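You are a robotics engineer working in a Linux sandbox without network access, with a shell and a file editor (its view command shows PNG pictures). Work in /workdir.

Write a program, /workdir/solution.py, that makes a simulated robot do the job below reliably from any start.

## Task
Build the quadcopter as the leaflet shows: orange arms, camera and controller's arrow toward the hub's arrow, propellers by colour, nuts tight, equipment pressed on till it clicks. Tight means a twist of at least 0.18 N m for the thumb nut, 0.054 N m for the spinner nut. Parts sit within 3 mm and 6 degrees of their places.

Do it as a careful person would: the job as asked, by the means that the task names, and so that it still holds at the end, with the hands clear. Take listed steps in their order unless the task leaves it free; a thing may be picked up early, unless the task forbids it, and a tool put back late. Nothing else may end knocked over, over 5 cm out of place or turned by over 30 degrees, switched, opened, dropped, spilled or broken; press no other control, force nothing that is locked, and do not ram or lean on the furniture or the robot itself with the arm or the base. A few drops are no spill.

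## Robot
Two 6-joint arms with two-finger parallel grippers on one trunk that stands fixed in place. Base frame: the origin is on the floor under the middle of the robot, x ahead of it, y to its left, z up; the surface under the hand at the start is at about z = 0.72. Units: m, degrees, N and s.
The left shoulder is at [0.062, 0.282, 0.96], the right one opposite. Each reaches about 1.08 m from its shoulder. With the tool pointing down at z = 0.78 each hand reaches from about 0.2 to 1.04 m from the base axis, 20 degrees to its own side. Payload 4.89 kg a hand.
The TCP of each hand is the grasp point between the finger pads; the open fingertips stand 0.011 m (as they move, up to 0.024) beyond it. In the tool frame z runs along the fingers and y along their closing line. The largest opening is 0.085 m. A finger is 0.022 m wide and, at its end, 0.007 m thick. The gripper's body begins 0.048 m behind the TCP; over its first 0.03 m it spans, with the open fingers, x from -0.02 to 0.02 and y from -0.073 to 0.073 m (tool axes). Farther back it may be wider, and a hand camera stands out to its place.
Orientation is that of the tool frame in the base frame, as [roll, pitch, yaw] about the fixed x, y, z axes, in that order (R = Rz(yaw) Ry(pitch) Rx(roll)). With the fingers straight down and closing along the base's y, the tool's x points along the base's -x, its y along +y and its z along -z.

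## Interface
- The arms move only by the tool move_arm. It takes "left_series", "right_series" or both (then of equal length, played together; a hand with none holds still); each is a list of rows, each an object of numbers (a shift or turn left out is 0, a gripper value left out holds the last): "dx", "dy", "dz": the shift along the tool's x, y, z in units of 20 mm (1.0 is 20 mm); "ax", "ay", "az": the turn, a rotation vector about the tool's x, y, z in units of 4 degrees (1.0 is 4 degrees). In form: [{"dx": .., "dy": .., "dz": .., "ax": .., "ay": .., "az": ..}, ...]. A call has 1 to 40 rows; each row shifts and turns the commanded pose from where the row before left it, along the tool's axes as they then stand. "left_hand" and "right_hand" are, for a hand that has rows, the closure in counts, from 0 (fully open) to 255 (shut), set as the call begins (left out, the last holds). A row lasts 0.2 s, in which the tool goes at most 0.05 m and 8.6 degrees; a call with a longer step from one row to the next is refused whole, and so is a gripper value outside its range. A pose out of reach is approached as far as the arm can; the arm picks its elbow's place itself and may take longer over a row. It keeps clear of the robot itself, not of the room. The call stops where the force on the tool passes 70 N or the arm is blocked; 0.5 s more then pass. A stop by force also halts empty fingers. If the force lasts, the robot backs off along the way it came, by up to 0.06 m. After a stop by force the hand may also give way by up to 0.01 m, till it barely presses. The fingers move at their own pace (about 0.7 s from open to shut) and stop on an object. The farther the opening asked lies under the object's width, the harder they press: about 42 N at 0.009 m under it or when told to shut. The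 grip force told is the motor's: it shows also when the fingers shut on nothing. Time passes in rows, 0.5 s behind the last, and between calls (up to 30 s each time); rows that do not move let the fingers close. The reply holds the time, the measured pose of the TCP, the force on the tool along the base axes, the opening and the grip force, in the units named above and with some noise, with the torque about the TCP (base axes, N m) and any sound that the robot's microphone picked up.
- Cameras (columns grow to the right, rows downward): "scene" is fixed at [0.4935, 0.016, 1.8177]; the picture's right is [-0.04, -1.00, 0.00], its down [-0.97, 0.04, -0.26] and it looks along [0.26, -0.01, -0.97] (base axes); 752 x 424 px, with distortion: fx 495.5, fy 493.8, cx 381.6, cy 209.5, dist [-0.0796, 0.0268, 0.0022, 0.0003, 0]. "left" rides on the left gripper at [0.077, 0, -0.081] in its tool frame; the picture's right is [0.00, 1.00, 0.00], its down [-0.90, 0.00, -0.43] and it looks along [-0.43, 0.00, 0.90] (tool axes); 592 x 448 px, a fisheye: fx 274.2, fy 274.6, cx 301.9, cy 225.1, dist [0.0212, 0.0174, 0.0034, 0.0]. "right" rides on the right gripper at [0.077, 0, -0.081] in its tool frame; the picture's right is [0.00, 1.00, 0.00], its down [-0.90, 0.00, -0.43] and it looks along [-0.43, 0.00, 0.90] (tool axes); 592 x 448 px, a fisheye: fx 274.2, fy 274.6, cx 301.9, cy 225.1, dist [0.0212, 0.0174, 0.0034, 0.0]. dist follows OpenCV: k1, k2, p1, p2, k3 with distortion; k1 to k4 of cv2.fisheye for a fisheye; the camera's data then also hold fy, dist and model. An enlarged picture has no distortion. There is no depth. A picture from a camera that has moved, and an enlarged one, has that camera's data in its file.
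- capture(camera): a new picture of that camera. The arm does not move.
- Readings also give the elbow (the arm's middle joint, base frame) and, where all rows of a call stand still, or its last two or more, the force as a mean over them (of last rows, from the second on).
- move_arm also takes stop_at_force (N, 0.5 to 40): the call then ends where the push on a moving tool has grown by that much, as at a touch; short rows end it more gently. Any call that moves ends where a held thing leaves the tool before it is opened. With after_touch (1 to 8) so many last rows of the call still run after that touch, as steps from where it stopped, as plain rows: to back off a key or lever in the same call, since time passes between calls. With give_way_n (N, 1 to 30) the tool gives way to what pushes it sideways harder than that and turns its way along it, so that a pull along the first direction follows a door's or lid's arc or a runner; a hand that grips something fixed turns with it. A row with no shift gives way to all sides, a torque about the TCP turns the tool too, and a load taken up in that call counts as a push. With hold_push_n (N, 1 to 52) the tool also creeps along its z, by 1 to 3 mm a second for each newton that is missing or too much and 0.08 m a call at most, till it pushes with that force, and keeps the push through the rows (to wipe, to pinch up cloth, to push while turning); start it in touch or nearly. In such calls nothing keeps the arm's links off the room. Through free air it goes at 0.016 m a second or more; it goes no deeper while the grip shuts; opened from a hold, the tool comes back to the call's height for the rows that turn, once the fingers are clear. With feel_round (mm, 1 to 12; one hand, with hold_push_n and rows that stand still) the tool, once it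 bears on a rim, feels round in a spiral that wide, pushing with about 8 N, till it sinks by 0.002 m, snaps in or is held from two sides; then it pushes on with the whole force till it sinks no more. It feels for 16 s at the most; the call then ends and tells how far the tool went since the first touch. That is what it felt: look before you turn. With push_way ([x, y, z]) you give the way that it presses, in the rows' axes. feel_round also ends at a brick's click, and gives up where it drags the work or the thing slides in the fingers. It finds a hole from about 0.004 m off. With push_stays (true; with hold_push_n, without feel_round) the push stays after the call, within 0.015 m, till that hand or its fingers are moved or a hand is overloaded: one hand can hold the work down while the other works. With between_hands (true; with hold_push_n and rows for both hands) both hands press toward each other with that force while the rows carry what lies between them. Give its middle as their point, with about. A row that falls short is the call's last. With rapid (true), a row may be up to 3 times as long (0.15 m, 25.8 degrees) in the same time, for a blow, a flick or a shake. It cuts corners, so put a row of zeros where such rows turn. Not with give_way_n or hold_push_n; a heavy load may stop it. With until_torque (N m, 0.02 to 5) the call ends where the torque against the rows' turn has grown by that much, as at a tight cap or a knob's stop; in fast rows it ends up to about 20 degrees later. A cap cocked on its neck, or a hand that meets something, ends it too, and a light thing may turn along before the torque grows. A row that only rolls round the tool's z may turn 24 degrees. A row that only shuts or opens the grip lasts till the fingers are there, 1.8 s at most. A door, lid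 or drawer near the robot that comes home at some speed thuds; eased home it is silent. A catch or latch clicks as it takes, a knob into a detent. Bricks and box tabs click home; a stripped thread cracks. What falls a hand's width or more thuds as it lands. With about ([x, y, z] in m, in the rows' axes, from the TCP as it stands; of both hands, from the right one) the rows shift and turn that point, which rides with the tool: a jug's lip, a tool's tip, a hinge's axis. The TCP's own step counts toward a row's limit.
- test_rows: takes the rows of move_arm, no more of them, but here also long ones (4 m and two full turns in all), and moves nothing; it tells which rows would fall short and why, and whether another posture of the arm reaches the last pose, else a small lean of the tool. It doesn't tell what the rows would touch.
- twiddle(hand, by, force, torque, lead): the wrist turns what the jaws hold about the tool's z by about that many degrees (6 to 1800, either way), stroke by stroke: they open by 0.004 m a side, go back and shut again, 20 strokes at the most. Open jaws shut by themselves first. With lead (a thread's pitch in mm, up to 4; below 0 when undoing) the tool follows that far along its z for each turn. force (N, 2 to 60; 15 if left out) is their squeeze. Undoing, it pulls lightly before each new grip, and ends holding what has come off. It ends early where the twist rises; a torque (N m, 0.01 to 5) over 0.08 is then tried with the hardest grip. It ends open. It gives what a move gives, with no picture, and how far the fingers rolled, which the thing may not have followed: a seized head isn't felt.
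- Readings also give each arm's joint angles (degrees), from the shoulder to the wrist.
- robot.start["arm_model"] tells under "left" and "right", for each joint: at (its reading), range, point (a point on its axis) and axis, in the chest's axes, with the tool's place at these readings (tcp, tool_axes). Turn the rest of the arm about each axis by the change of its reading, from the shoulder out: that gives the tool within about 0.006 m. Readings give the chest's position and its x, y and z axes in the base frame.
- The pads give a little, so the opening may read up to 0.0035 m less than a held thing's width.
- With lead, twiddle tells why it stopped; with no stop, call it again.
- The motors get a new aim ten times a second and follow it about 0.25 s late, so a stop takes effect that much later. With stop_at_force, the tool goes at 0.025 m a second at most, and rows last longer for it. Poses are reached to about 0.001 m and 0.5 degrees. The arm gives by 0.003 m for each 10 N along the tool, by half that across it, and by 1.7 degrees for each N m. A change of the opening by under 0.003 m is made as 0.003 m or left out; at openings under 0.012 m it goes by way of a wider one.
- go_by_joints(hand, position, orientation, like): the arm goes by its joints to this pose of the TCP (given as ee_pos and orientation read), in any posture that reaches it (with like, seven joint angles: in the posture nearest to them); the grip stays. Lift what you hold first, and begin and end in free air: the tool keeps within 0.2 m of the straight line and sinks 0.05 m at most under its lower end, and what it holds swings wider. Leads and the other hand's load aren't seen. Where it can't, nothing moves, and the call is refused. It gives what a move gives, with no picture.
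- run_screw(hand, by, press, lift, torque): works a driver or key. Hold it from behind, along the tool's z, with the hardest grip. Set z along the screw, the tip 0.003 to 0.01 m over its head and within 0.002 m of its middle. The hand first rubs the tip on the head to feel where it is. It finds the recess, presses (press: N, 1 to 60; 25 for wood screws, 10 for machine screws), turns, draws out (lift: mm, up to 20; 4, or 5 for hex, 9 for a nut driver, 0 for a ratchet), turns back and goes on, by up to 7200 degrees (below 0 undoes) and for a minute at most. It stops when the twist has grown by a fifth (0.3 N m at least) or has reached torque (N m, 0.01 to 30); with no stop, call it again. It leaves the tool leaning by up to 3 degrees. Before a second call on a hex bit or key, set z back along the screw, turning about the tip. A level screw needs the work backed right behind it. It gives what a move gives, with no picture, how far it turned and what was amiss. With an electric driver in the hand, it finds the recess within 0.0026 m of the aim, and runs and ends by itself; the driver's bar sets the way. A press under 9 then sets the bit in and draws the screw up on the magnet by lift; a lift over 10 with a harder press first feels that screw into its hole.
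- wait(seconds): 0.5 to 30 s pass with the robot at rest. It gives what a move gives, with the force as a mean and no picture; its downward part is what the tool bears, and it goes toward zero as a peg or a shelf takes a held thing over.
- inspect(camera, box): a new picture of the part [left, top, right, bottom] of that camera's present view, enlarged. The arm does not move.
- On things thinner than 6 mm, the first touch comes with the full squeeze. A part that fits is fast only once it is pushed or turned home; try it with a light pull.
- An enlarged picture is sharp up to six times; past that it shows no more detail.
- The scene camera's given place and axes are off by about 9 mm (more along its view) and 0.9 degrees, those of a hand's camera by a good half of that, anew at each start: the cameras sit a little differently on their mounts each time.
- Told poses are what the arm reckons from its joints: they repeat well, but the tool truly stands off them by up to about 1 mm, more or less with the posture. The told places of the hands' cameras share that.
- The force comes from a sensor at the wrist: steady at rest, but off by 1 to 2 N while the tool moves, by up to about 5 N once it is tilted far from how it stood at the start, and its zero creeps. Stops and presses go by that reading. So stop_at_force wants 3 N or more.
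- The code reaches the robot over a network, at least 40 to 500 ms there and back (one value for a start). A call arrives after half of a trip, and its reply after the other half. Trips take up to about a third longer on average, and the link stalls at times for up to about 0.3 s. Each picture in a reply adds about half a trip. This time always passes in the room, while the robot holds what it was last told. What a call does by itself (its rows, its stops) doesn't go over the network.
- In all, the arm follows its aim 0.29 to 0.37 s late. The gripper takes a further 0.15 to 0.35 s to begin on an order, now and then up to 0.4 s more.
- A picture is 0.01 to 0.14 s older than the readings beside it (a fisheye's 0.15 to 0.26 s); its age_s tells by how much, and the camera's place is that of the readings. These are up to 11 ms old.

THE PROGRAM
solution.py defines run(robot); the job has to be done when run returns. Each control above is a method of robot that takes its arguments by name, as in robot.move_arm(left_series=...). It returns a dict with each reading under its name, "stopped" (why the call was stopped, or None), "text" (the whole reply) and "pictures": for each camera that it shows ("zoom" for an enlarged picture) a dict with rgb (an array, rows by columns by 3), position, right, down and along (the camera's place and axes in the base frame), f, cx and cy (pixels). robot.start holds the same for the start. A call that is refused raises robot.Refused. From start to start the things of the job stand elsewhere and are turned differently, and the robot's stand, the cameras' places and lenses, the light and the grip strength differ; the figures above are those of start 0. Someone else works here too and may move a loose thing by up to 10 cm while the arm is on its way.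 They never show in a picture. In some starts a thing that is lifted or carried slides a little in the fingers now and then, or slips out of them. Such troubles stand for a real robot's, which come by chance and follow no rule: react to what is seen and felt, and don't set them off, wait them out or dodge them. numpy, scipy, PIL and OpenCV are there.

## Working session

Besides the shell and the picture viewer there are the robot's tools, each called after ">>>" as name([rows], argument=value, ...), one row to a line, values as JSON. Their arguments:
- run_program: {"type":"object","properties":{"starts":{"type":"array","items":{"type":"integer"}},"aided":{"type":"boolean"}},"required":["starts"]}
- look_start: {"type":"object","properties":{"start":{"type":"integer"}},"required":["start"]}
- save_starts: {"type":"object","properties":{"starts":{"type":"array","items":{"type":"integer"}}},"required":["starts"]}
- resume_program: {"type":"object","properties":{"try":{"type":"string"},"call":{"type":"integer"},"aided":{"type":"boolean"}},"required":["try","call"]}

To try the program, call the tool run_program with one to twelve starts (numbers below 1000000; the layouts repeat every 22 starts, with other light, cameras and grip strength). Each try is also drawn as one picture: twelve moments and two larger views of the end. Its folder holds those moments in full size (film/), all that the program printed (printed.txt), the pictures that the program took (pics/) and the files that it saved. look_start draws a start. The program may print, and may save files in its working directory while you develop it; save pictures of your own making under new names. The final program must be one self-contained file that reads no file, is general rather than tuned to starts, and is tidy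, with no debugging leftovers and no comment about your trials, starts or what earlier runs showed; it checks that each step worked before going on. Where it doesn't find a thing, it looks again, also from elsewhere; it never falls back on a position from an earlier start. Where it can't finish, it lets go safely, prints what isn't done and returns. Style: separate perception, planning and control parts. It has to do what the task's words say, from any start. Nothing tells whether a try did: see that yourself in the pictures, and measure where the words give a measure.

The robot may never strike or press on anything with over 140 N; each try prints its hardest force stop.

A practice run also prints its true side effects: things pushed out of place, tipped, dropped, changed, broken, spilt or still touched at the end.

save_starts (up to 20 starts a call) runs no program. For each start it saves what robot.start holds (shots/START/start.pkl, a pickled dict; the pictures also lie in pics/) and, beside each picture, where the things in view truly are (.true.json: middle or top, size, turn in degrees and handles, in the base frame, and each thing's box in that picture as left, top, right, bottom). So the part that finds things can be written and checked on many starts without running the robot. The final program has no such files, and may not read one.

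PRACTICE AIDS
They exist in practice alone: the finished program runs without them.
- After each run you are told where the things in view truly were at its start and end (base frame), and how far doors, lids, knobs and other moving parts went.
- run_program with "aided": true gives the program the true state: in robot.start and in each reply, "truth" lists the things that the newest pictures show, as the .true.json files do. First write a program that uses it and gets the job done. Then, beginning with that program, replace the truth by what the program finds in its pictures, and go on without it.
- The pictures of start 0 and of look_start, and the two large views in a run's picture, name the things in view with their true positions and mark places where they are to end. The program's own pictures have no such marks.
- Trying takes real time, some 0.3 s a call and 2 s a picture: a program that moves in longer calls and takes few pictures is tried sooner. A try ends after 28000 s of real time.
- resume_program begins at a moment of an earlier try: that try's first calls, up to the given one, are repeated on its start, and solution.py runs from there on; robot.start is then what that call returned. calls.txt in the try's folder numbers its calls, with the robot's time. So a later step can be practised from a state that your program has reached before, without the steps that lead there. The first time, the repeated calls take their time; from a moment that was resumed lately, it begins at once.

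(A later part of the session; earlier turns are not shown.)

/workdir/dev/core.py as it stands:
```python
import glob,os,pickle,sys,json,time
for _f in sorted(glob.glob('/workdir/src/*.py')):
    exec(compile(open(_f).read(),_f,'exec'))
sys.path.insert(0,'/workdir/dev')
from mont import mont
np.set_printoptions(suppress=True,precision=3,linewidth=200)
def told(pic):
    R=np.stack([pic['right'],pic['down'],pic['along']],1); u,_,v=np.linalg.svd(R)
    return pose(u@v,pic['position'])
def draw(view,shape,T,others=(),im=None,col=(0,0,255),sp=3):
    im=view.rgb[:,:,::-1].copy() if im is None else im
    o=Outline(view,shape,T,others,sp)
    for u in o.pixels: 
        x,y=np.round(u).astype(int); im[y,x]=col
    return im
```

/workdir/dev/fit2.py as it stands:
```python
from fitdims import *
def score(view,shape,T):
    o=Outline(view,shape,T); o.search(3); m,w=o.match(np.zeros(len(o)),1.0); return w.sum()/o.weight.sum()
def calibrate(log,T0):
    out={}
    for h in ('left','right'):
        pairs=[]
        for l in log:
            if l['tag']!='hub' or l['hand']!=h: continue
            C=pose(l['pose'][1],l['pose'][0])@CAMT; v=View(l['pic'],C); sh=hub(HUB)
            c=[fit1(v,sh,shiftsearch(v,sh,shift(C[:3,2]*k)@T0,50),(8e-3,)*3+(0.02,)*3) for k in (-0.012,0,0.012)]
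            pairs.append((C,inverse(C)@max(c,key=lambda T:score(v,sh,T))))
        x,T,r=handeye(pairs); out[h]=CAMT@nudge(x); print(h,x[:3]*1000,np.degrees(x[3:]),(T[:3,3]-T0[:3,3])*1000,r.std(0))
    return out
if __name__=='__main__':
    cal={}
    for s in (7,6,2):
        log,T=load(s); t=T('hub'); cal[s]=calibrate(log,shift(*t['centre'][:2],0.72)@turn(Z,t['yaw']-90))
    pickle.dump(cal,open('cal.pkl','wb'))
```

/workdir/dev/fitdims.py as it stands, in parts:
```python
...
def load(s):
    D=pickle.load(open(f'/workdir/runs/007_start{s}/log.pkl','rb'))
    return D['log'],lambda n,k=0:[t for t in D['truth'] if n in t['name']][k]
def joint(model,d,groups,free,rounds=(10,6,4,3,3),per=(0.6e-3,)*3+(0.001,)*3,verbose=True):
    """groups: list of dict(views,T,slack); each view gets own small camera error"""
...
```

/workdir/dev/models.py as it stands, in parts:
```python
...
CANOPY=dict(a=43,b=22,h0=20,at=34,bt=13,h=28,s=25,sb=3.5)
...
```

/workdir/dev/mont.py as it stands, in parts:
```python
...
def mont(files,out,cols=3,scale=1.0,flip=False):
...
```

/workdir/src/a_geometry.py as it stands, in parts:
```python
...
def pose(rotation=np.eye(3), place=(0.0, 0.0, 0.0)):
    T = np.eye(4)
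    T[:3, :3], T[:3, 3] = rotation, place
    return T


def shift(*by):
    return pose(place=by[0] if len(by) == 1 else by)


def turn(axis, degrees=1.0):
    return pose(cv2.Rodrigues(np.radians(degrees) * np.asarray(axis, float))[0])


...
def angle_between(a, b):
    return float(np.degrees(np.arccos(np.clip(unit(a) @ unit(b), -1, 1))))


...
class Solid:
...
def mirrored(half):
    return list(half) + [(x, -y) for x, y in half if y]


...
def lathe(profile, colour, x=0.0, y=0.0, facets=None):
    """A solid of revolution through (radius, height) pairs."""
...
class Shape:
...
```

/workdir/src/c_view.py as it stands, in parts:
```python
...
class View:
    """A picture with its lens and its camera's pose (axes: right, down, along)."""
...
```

View /workdir/v/m.png

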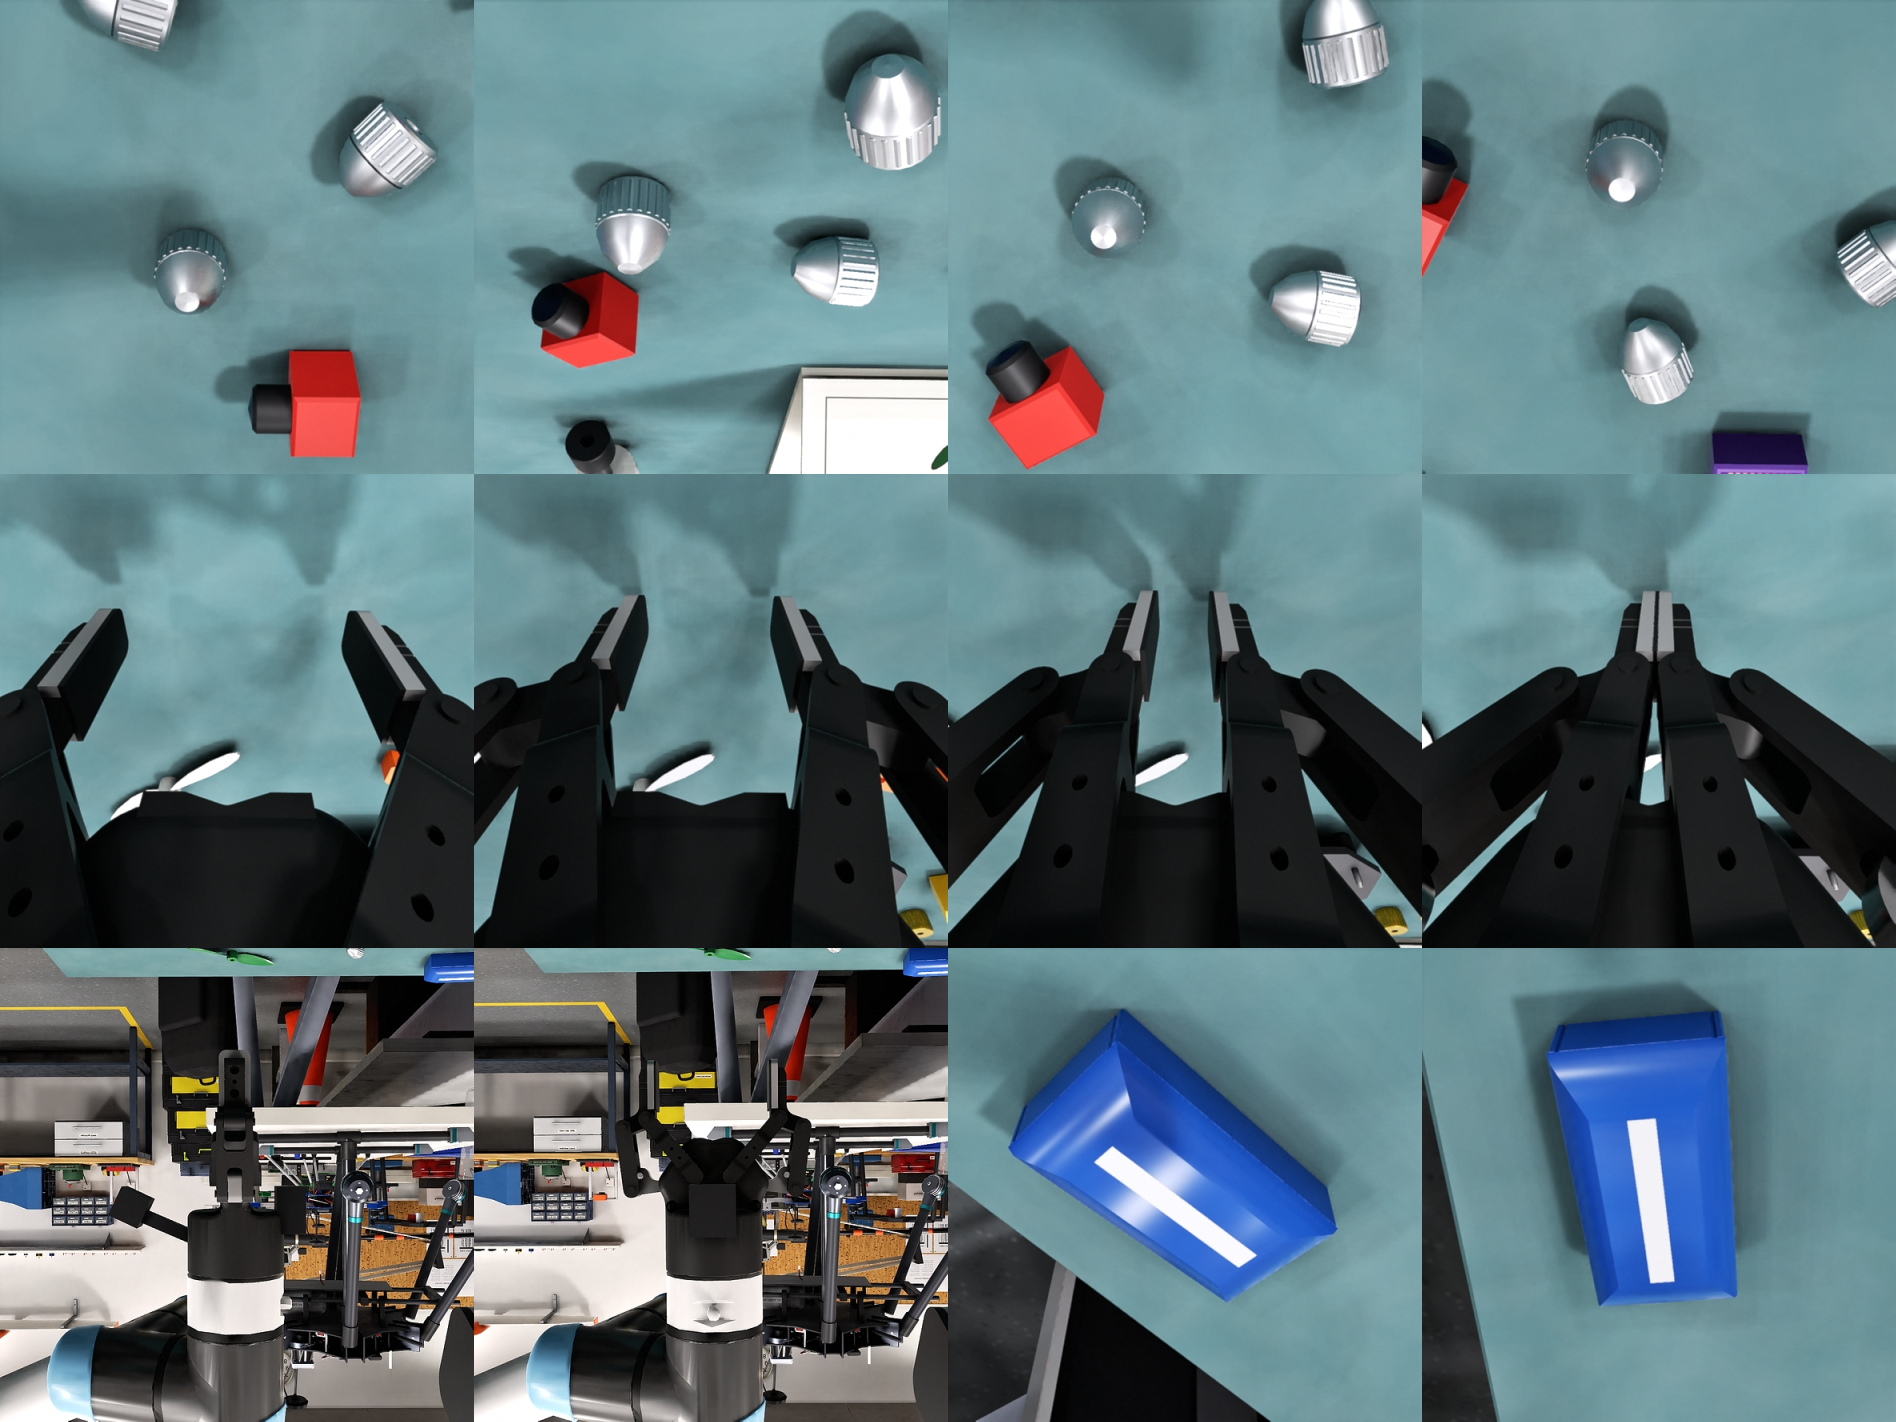

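```bash
cd /workdir
cd dev; cat >> models.py <<'E'
def spinner(d): return Shape([lathe([(d['r'],0),(d['r'],d['h0'])],'steel'),lathe([(d['r0'],d['h0']),(d['r1'],d['h1']),(d['r2'],d['h2']),(d['rt'],d['h'])],'steel'),lathe([(d['hr'],-.03),(d['hr'],.2)],'black')])
SPINNER=dict(r=10,h0=10.5,r0=9.5,r1=9,h1=14,r2=7,h2=18,rt=3,h=23,hr=2.8)
def finger(d):
    S=[]
    for s in (-1,1):
        o=mirrored([(d['tip']-37.5,d['w']),(d['tip']-d['c'],d['w']),(d['tip']-d['c']*.3,d['w']-d['c']*.3),(d['tip'],d['w']-d['c'])])
        S.append(Solid([(b*MM,s*y*MM,a*MM) for a,b in o for y in (d['y'],d['y']+d['t'])],'black'))
    return Shape(S)
E
cat > fit4.py <<'E'
from fit2 import *
cal=pickle.load(open('cal.pkl','rb'))[6]
D=pickle.load(open('/workdir/runs/008_start6/log.pkl','rb'))
V=lambda tag:[View(l['pic'],pose(l['pose'][1],l['pose'][0])@cal[l['hand']]) for l in D['log'] if l['tag']==tag]
ims=[]
def do(G,model,d,fixed=(),n=2):
    d=joint(model,d,G,[k for k in d if k not in fixed],rounds=(14,10,6,4,3,3),per=(0.15e-3,)*3+(0.0005,)*3)
    for v in G[0]['views'][:n]:
        im=None
        for g in G: im=draw(v,model(d),g['T'],im=im,sp=2)
        ims.append(im)
    return d
do([dict(views=V('canopy'),T=shift(.907,-.449,.72)@turn(Z,-174),slack=(2e-3,2e-3,1e-5,1e-4,1e-4,.02))],canopy,{**CANOPY,'h0':18.5,'h':27.5})
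sh=spinner(SPINNER); G=[]
for c,ly in (((.82,-.264),0),((.843,-.208),1)):
    vs=V('nutA'); C=[shift(c[0]+i*1e-3,c[1]+j*1e-3,.72)@(shift(0,0,.01)@turn(Z,y)@turn(Y,90)@shift(0,0,-.01) if ly else np.eye(4)) for i in (-2,0,2) for j in (-2,0,2) for y in (range(0,360,15) if ly else [0])]
    T=max(C,key=lambda T:sum(score(v,sh,T) for v in vs[:3]))
    G.append(dict(views=V('nutA'),T=T,slack=(2e-3,2e-3,1e-3 if ly else 1e-5)+((.05,)*3 if ly else (1e-4,)*3)))
do(G,spinner,SPINNER,n=4); print([(g['T'][:3,3],angle_between(g['T'][:3,2],Z)) for g in G])
for l in D['log']:
    if l['tag']=='fingerzoom' and l['width']>0.01:
        v=View(l['pic'],cal['right']); print(l['width'])
        do([dict(views=[v],T=np.eye(4),slack=(1e-5,5e-4,1e-5,1e-5,1e-5,1e-5))],finger,dict(tip=np.interp(l['width'],[.021,.052,.085],[24.1,20.4,10.9]),w=11,c=5,y=l['width']*500,t=6.5),n=1)
mont(ims,'/workdir/v/m.png',3,1)
E
python3 fit4.py
```

```text
med miss px 0.2 a=42.49, b=21.80, h0=20.59, at=35.10, bt=13.07, h=27.77, s=27.02, sb=3.53
med miss px 0.3 r=8.79, h0=10.99?, r0=9.01, r1=8.40?, h1=13.75?, r2=6.96?, h2=17.12?, rt=3.02, h=21.32, hr=2.56
[(array([ 0.82 , -0.261,  0.72 ]), 3.818191820832846e-06), (array([ 0.835, -0.205,  0.731]), 86.72233314741851)]
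0.0852
med miss px 0.23 tip=12.34, w=12.09, c=4.70?, y=43.24, t=8.20
0.0525
med miss px 0.24 tip=22.42?, w=12.52, c=4.80?, y=26.71, t=5.24
0.0213
med miss px 0.06 tip=24.65?, w=10.98?, c=4.99?, y=12.14, t=5.17
```

View /workdir/v/m.png

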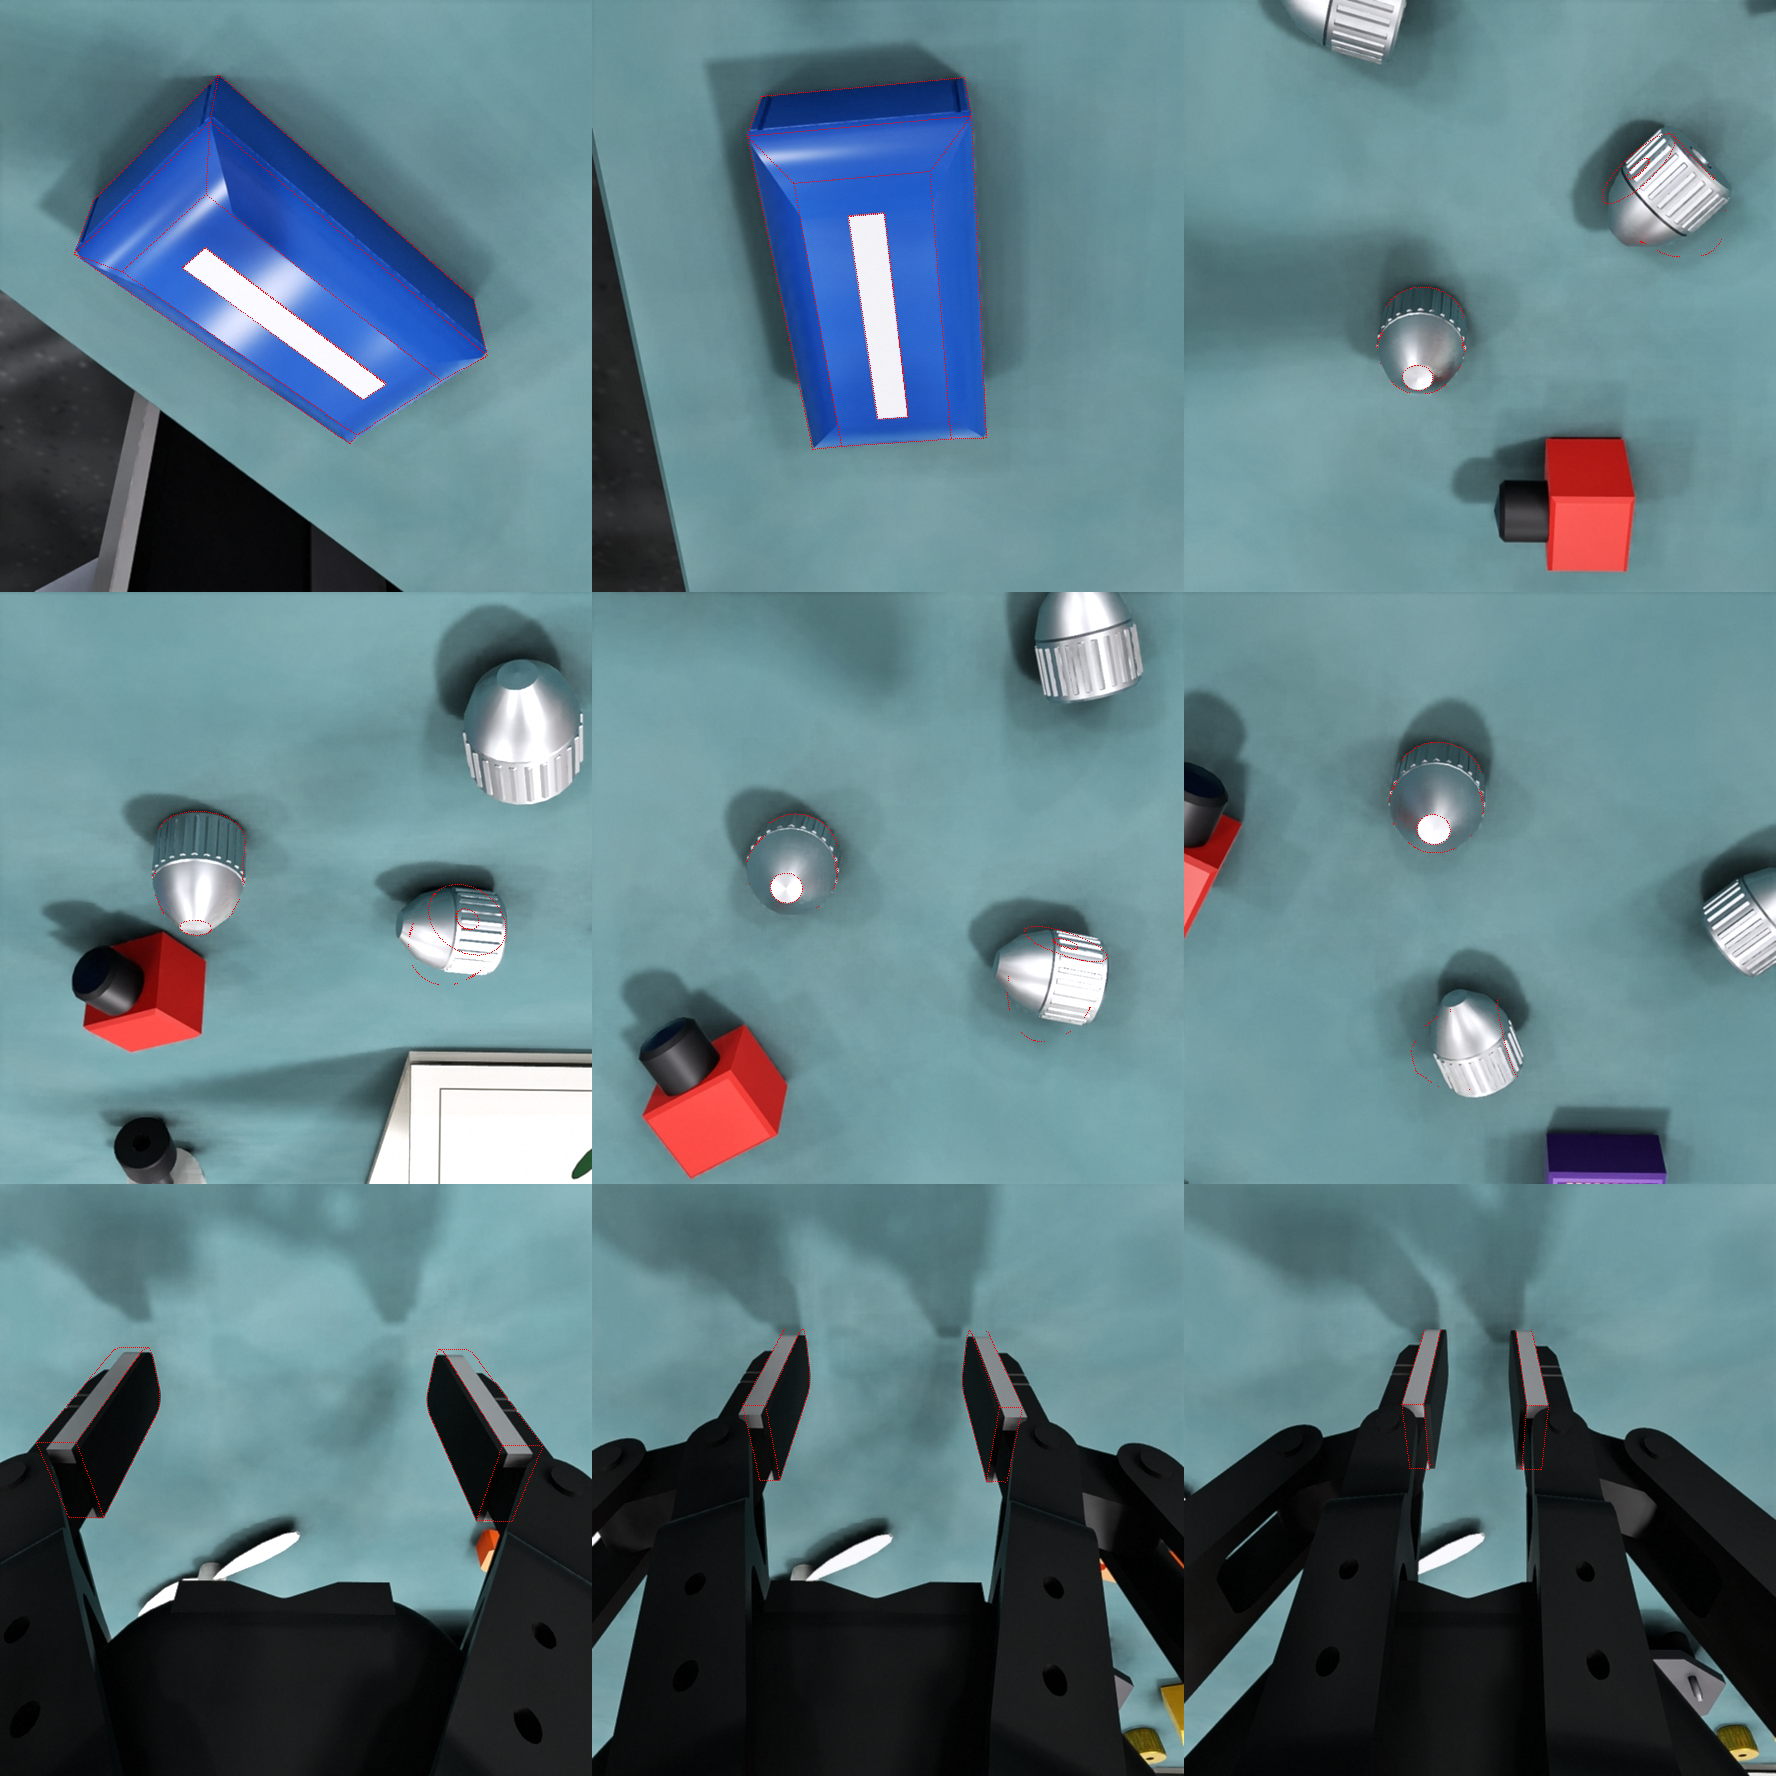

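```bash
cd /workdir; ls; ls src dev runs; cat src/a_geometry.py
```

```text
dev
pics
runs
shots
solution.py
src
start0
v
dev:
__pycache__
cal.pkl
core.py
fit2.py
fit3.py
fit4.py
fitdims.py
kin0.py
lib.py
models.py
mont.py

runs:
002_start1
003_start4
004_start4
005_start4
006_start0
007_start2
007_start6
007_start7
008_start6

src:
a_geometry.py
c_view.py
"""Builds the small quadcopter of the leaflet with two arms.

The file has four parts: the parts' shapes, perception (pictures to poses), planning (grasps,
free places, arm postures) and control (motions and the building steps).  Lengths are in metres
and angles in degrees; only the shapes are written in millimetres.  A pose is a 4 x 4 matrix.
"""
import itertools

import cv2
import numpy as np
from scipy import ndimage
from scipy.spatial import ConvexHull
from scipy.spatial.transform import Rotation

MM = 0.001
X, Y, Z = np.eye(3)


# ======================================================================================
# Geometry
# ======================================================================================

def pose(rotation=np.eye(3), place=(0.0, 0.0, 0.0)):
    T = np.eye(4)
    T[:3, :3], T[:3, 3] = rotation, place
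    return T


def shift(*by):
    return pose(place=by[0] if len(by) == 1 else by)


def turn(axis, degrees=1.0):
    return pose(cv2.Rodrigues(np.radians(degrees) * np.asarray(axis, float))[0])


def inverse(T):
    return pose(T[:3, :3].T, -T[:3, :3].T @ T[:3, 3])


def carry(T, points):
    return np.asarray(points) @ T[:3, :3].T + T[:3, 3]


def unit(v):
    return v / np.maximum(np.linalg.norm(v, axis=-1, keepdims=True), 1e-12)


def length(v):
    return float(np.linalg.norm(v))


def rotation_vector(T):
    return Rotation.from_matrix(T[:3, :3]).as_rotvec(degrees=True)


def angle_between(a, b):
    return float(np.degrees(np.arccos(np.clip(unit(a) @ unit(b), -1, 1))))


def bearing(v):
    return float(np.degrees(np.arctan2(v[1], v[0])))


def wrap(degrees, period=360.0):
    return (degrees + period / 2) % period - period / 2


def about(point, T):
    """The motion T, with its turn taken about a point."""
    return shift(point) @ T @ shift(-np.asarray(point))


def nudge(step):
    """A small motion from a shift and a rotation vector in radians."""
    return pose(cv2.Rodrigues(np.asarray(step[3:6], float))[0], step[:3])


def swing(a, b):
    """The least turn that takes direction a to direction b."""
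    axis = np.cross(a, b)
    if length(axis) < 1e-9:
        axis = np.cross(a, X if abs(unit(a)[0]) < 0.9 else Y)
    return turn(unit(axis), angle_between(a, b))


def between(A, B, share):
    T = A @ turn(rotation_vector(inverse(A) @ B), share)
    T[:3, 3] = A[:3, 3] + share * (B[:3, 3] - A[:3, 3])
    return T


# ======================================================================================
# Shapes: every part is a union of convex, coloured solids
# ======================================================================================

COLOURS = dict(table=(112, 165, 165), dark=(70, 70, 76), black=(25, 25, 28), steel=(175, 178, 182),
               grey=(200, 200, 205), white=(245, 245, 245), orange=(250, 130, 50),
               yellow=(240, 215, 45), brass=(190, 165, 40), red=(215, 45, 45),
               blue=(35, 95, 205), purple=(120, 60, 185), green=(60, 160, 80), wood=(230, 185, 115))
COLOUR = {name: i for i, name in enumerate(COLOURS)}


class Solid:
    def __init__(self, points, colour):
        self.points, self.colour = np.asarray(points, float), colour
        hull = ConvexHull(self.points)
        self.planes = hull.equations[np.unique(hull.equations.round(6), axis=0, return_index=True)[1]]
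        self.middle = (self.points.min(0) + self.points.max(0)) / 2
        self.radius = np.linalg.norm(self.points - self.middle, axis=1).max()
        facet, corner = np.nonzero(hull.neighbors > np.arange(len(hull.neighbors))[:, None])
        ends = np.stack([hull.simplices[facet, (corner + k) % 3] for k in (1, 2)], 1)
        sides = hull.equations[np.stack([facet, hull.neighbors[facet, corner]], 1), :3]
        bent = (sides[:, 0] * sides[:, 1]).sum(1) < 0.99999
        self.ends, self.sides = ends[bent], sides[bent]

    def moved(self, T):
        return Solid(carry(T, self.points), self.colour)


def prism(outline, low, high, colour):
    return Solid([(x * MM, y * MM, z * MM) for z in (low, high) for x, y in outline], colour)


def mirrored(half):
    return list(half) + [(x, -y) for x, y in half if y]


def block(x0, x1, y0, y1, low, high, colour):
    return prism([(x0, y0), (x1, y0), (x1, y1), (x0, y1)], low, high, colour)


def stack(levels, colour, x=0.0):
    """A solid through rectangles (half length, half width, height)."""
    return Solid([((x + i * a) * MM, j * b * MM, z * MM) for a, b, z in levels
                  for i in (-1, 1) for j in (-1, 1)], colour)


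def lathe(profile, colour, x=0.0, y=0.0, facets=None):
    """A solid of revolution through (radius, height) pairs."""
    facets = facets or (16 if profile[0][0] < 4.5 else 28)
    a = np.arange(facets) * 2 * np.pi / facets
    grow = 1 + 3.3 / facets ** 2
    return Solid(np.vstack([np.stack([x + grow * r * np.cos(a), y + grow * r * np.sin(a), z + 0 * a], 1)
                            for r, z in profile]) * MM, colour)


def hole(radius, top, x=0.0, y=0.0):
    return lathe([(radius, top - 0.2), (radius, top + 0.03)], 'black', x, y)


class Shape:
    def __init__(self, solids):
        self.solids = solids
        self.points = np.vstack([s.points for s in solids])
        first = np.cumsum([0] + [len(s.points) for s in solids])
        self.ends = np.vstack([s.ends + k for s, k in zip(solids, first)])
        self.sides = np.vstack([s.sides for s in solids])
        self.sharp = (self.sides[:, 0] * self.sides[:, 1]).sum(1) < 0.8
        self.middles = np.array([s.middle for s in solids])
        self.radii = np.array([s.radius for s in solids])
        self.middle = (self.points.min(0) + self.points.max(0)) / 2
        self.radius = np.linalg.norm(self.points - self.middle, axis=1).max()

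    def cast(self, origin, rays):
        """Distance, colour and normal of the first surface that each unit ray meets."""
        far, colour, normal = np.full(len(rays), np.inf), np.zeros(len(rays), int), np.zeros((len(rays), 3))
        to = self.middles - origin
        near = (to * to).sum(1) - (rays @ to.T) ** 2 < self.radii ** 2
        for k in np.nonzero(near.any(0))[0]:
            solid, which = self.solids[k], np.nonzero(near[:, k])[0]
            slope = rays[which] @ solid.planes[:, :3].T
            t = -(solid.planes[:, :3] @ origin + solid.planes[:, 3]) / np.where(slope == 0, 1e-12, slope)
            entry = np.where(slope < 0, t, -np.inf)
            face, t_in = entry.argmax(1), entry.max(1)
            hit = (t_in < np.where(slope >= 0, t, np.inf).min(1)) & (t_in > 0) & (t_in < far[which])
            which = which[hit]
            far[which], colour[which], normal[which] = t_in[hit], COLOUR[solid.colour], solid.planes[face[hit], :3]
        return far, colour, normal


def cast(bodies, origin, rays):
    """Casts rays at placed shapes; also tells which of them each ray meets (-1: none)."""
    n = len(rays)
    far, colour, normal, owner = np.full(n, np.inf), np.zeros(n, int), np.zeros((n, 3)), np.full(n, -1)
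    for k, (shape, T) in enumerate(bodies):
        local, ways = carry(inverse(T), origin), rays @ T[:3, :3]
        to = shape.middle - local
        which = np.nonzero(to @ to - (ways @ to) ** 2 < shape.radius ** 2)[0]
        if len(which):
            t, c, m = shape.cast(local, ways[which])
            hit = t < far[which]
            which = which[hit]
            far[which], colour[which], normal[which], owner[which] = t[hit], c[hit], m[hit] @ T[:3, :3].T, k
    return far, colour, normal, owner
```

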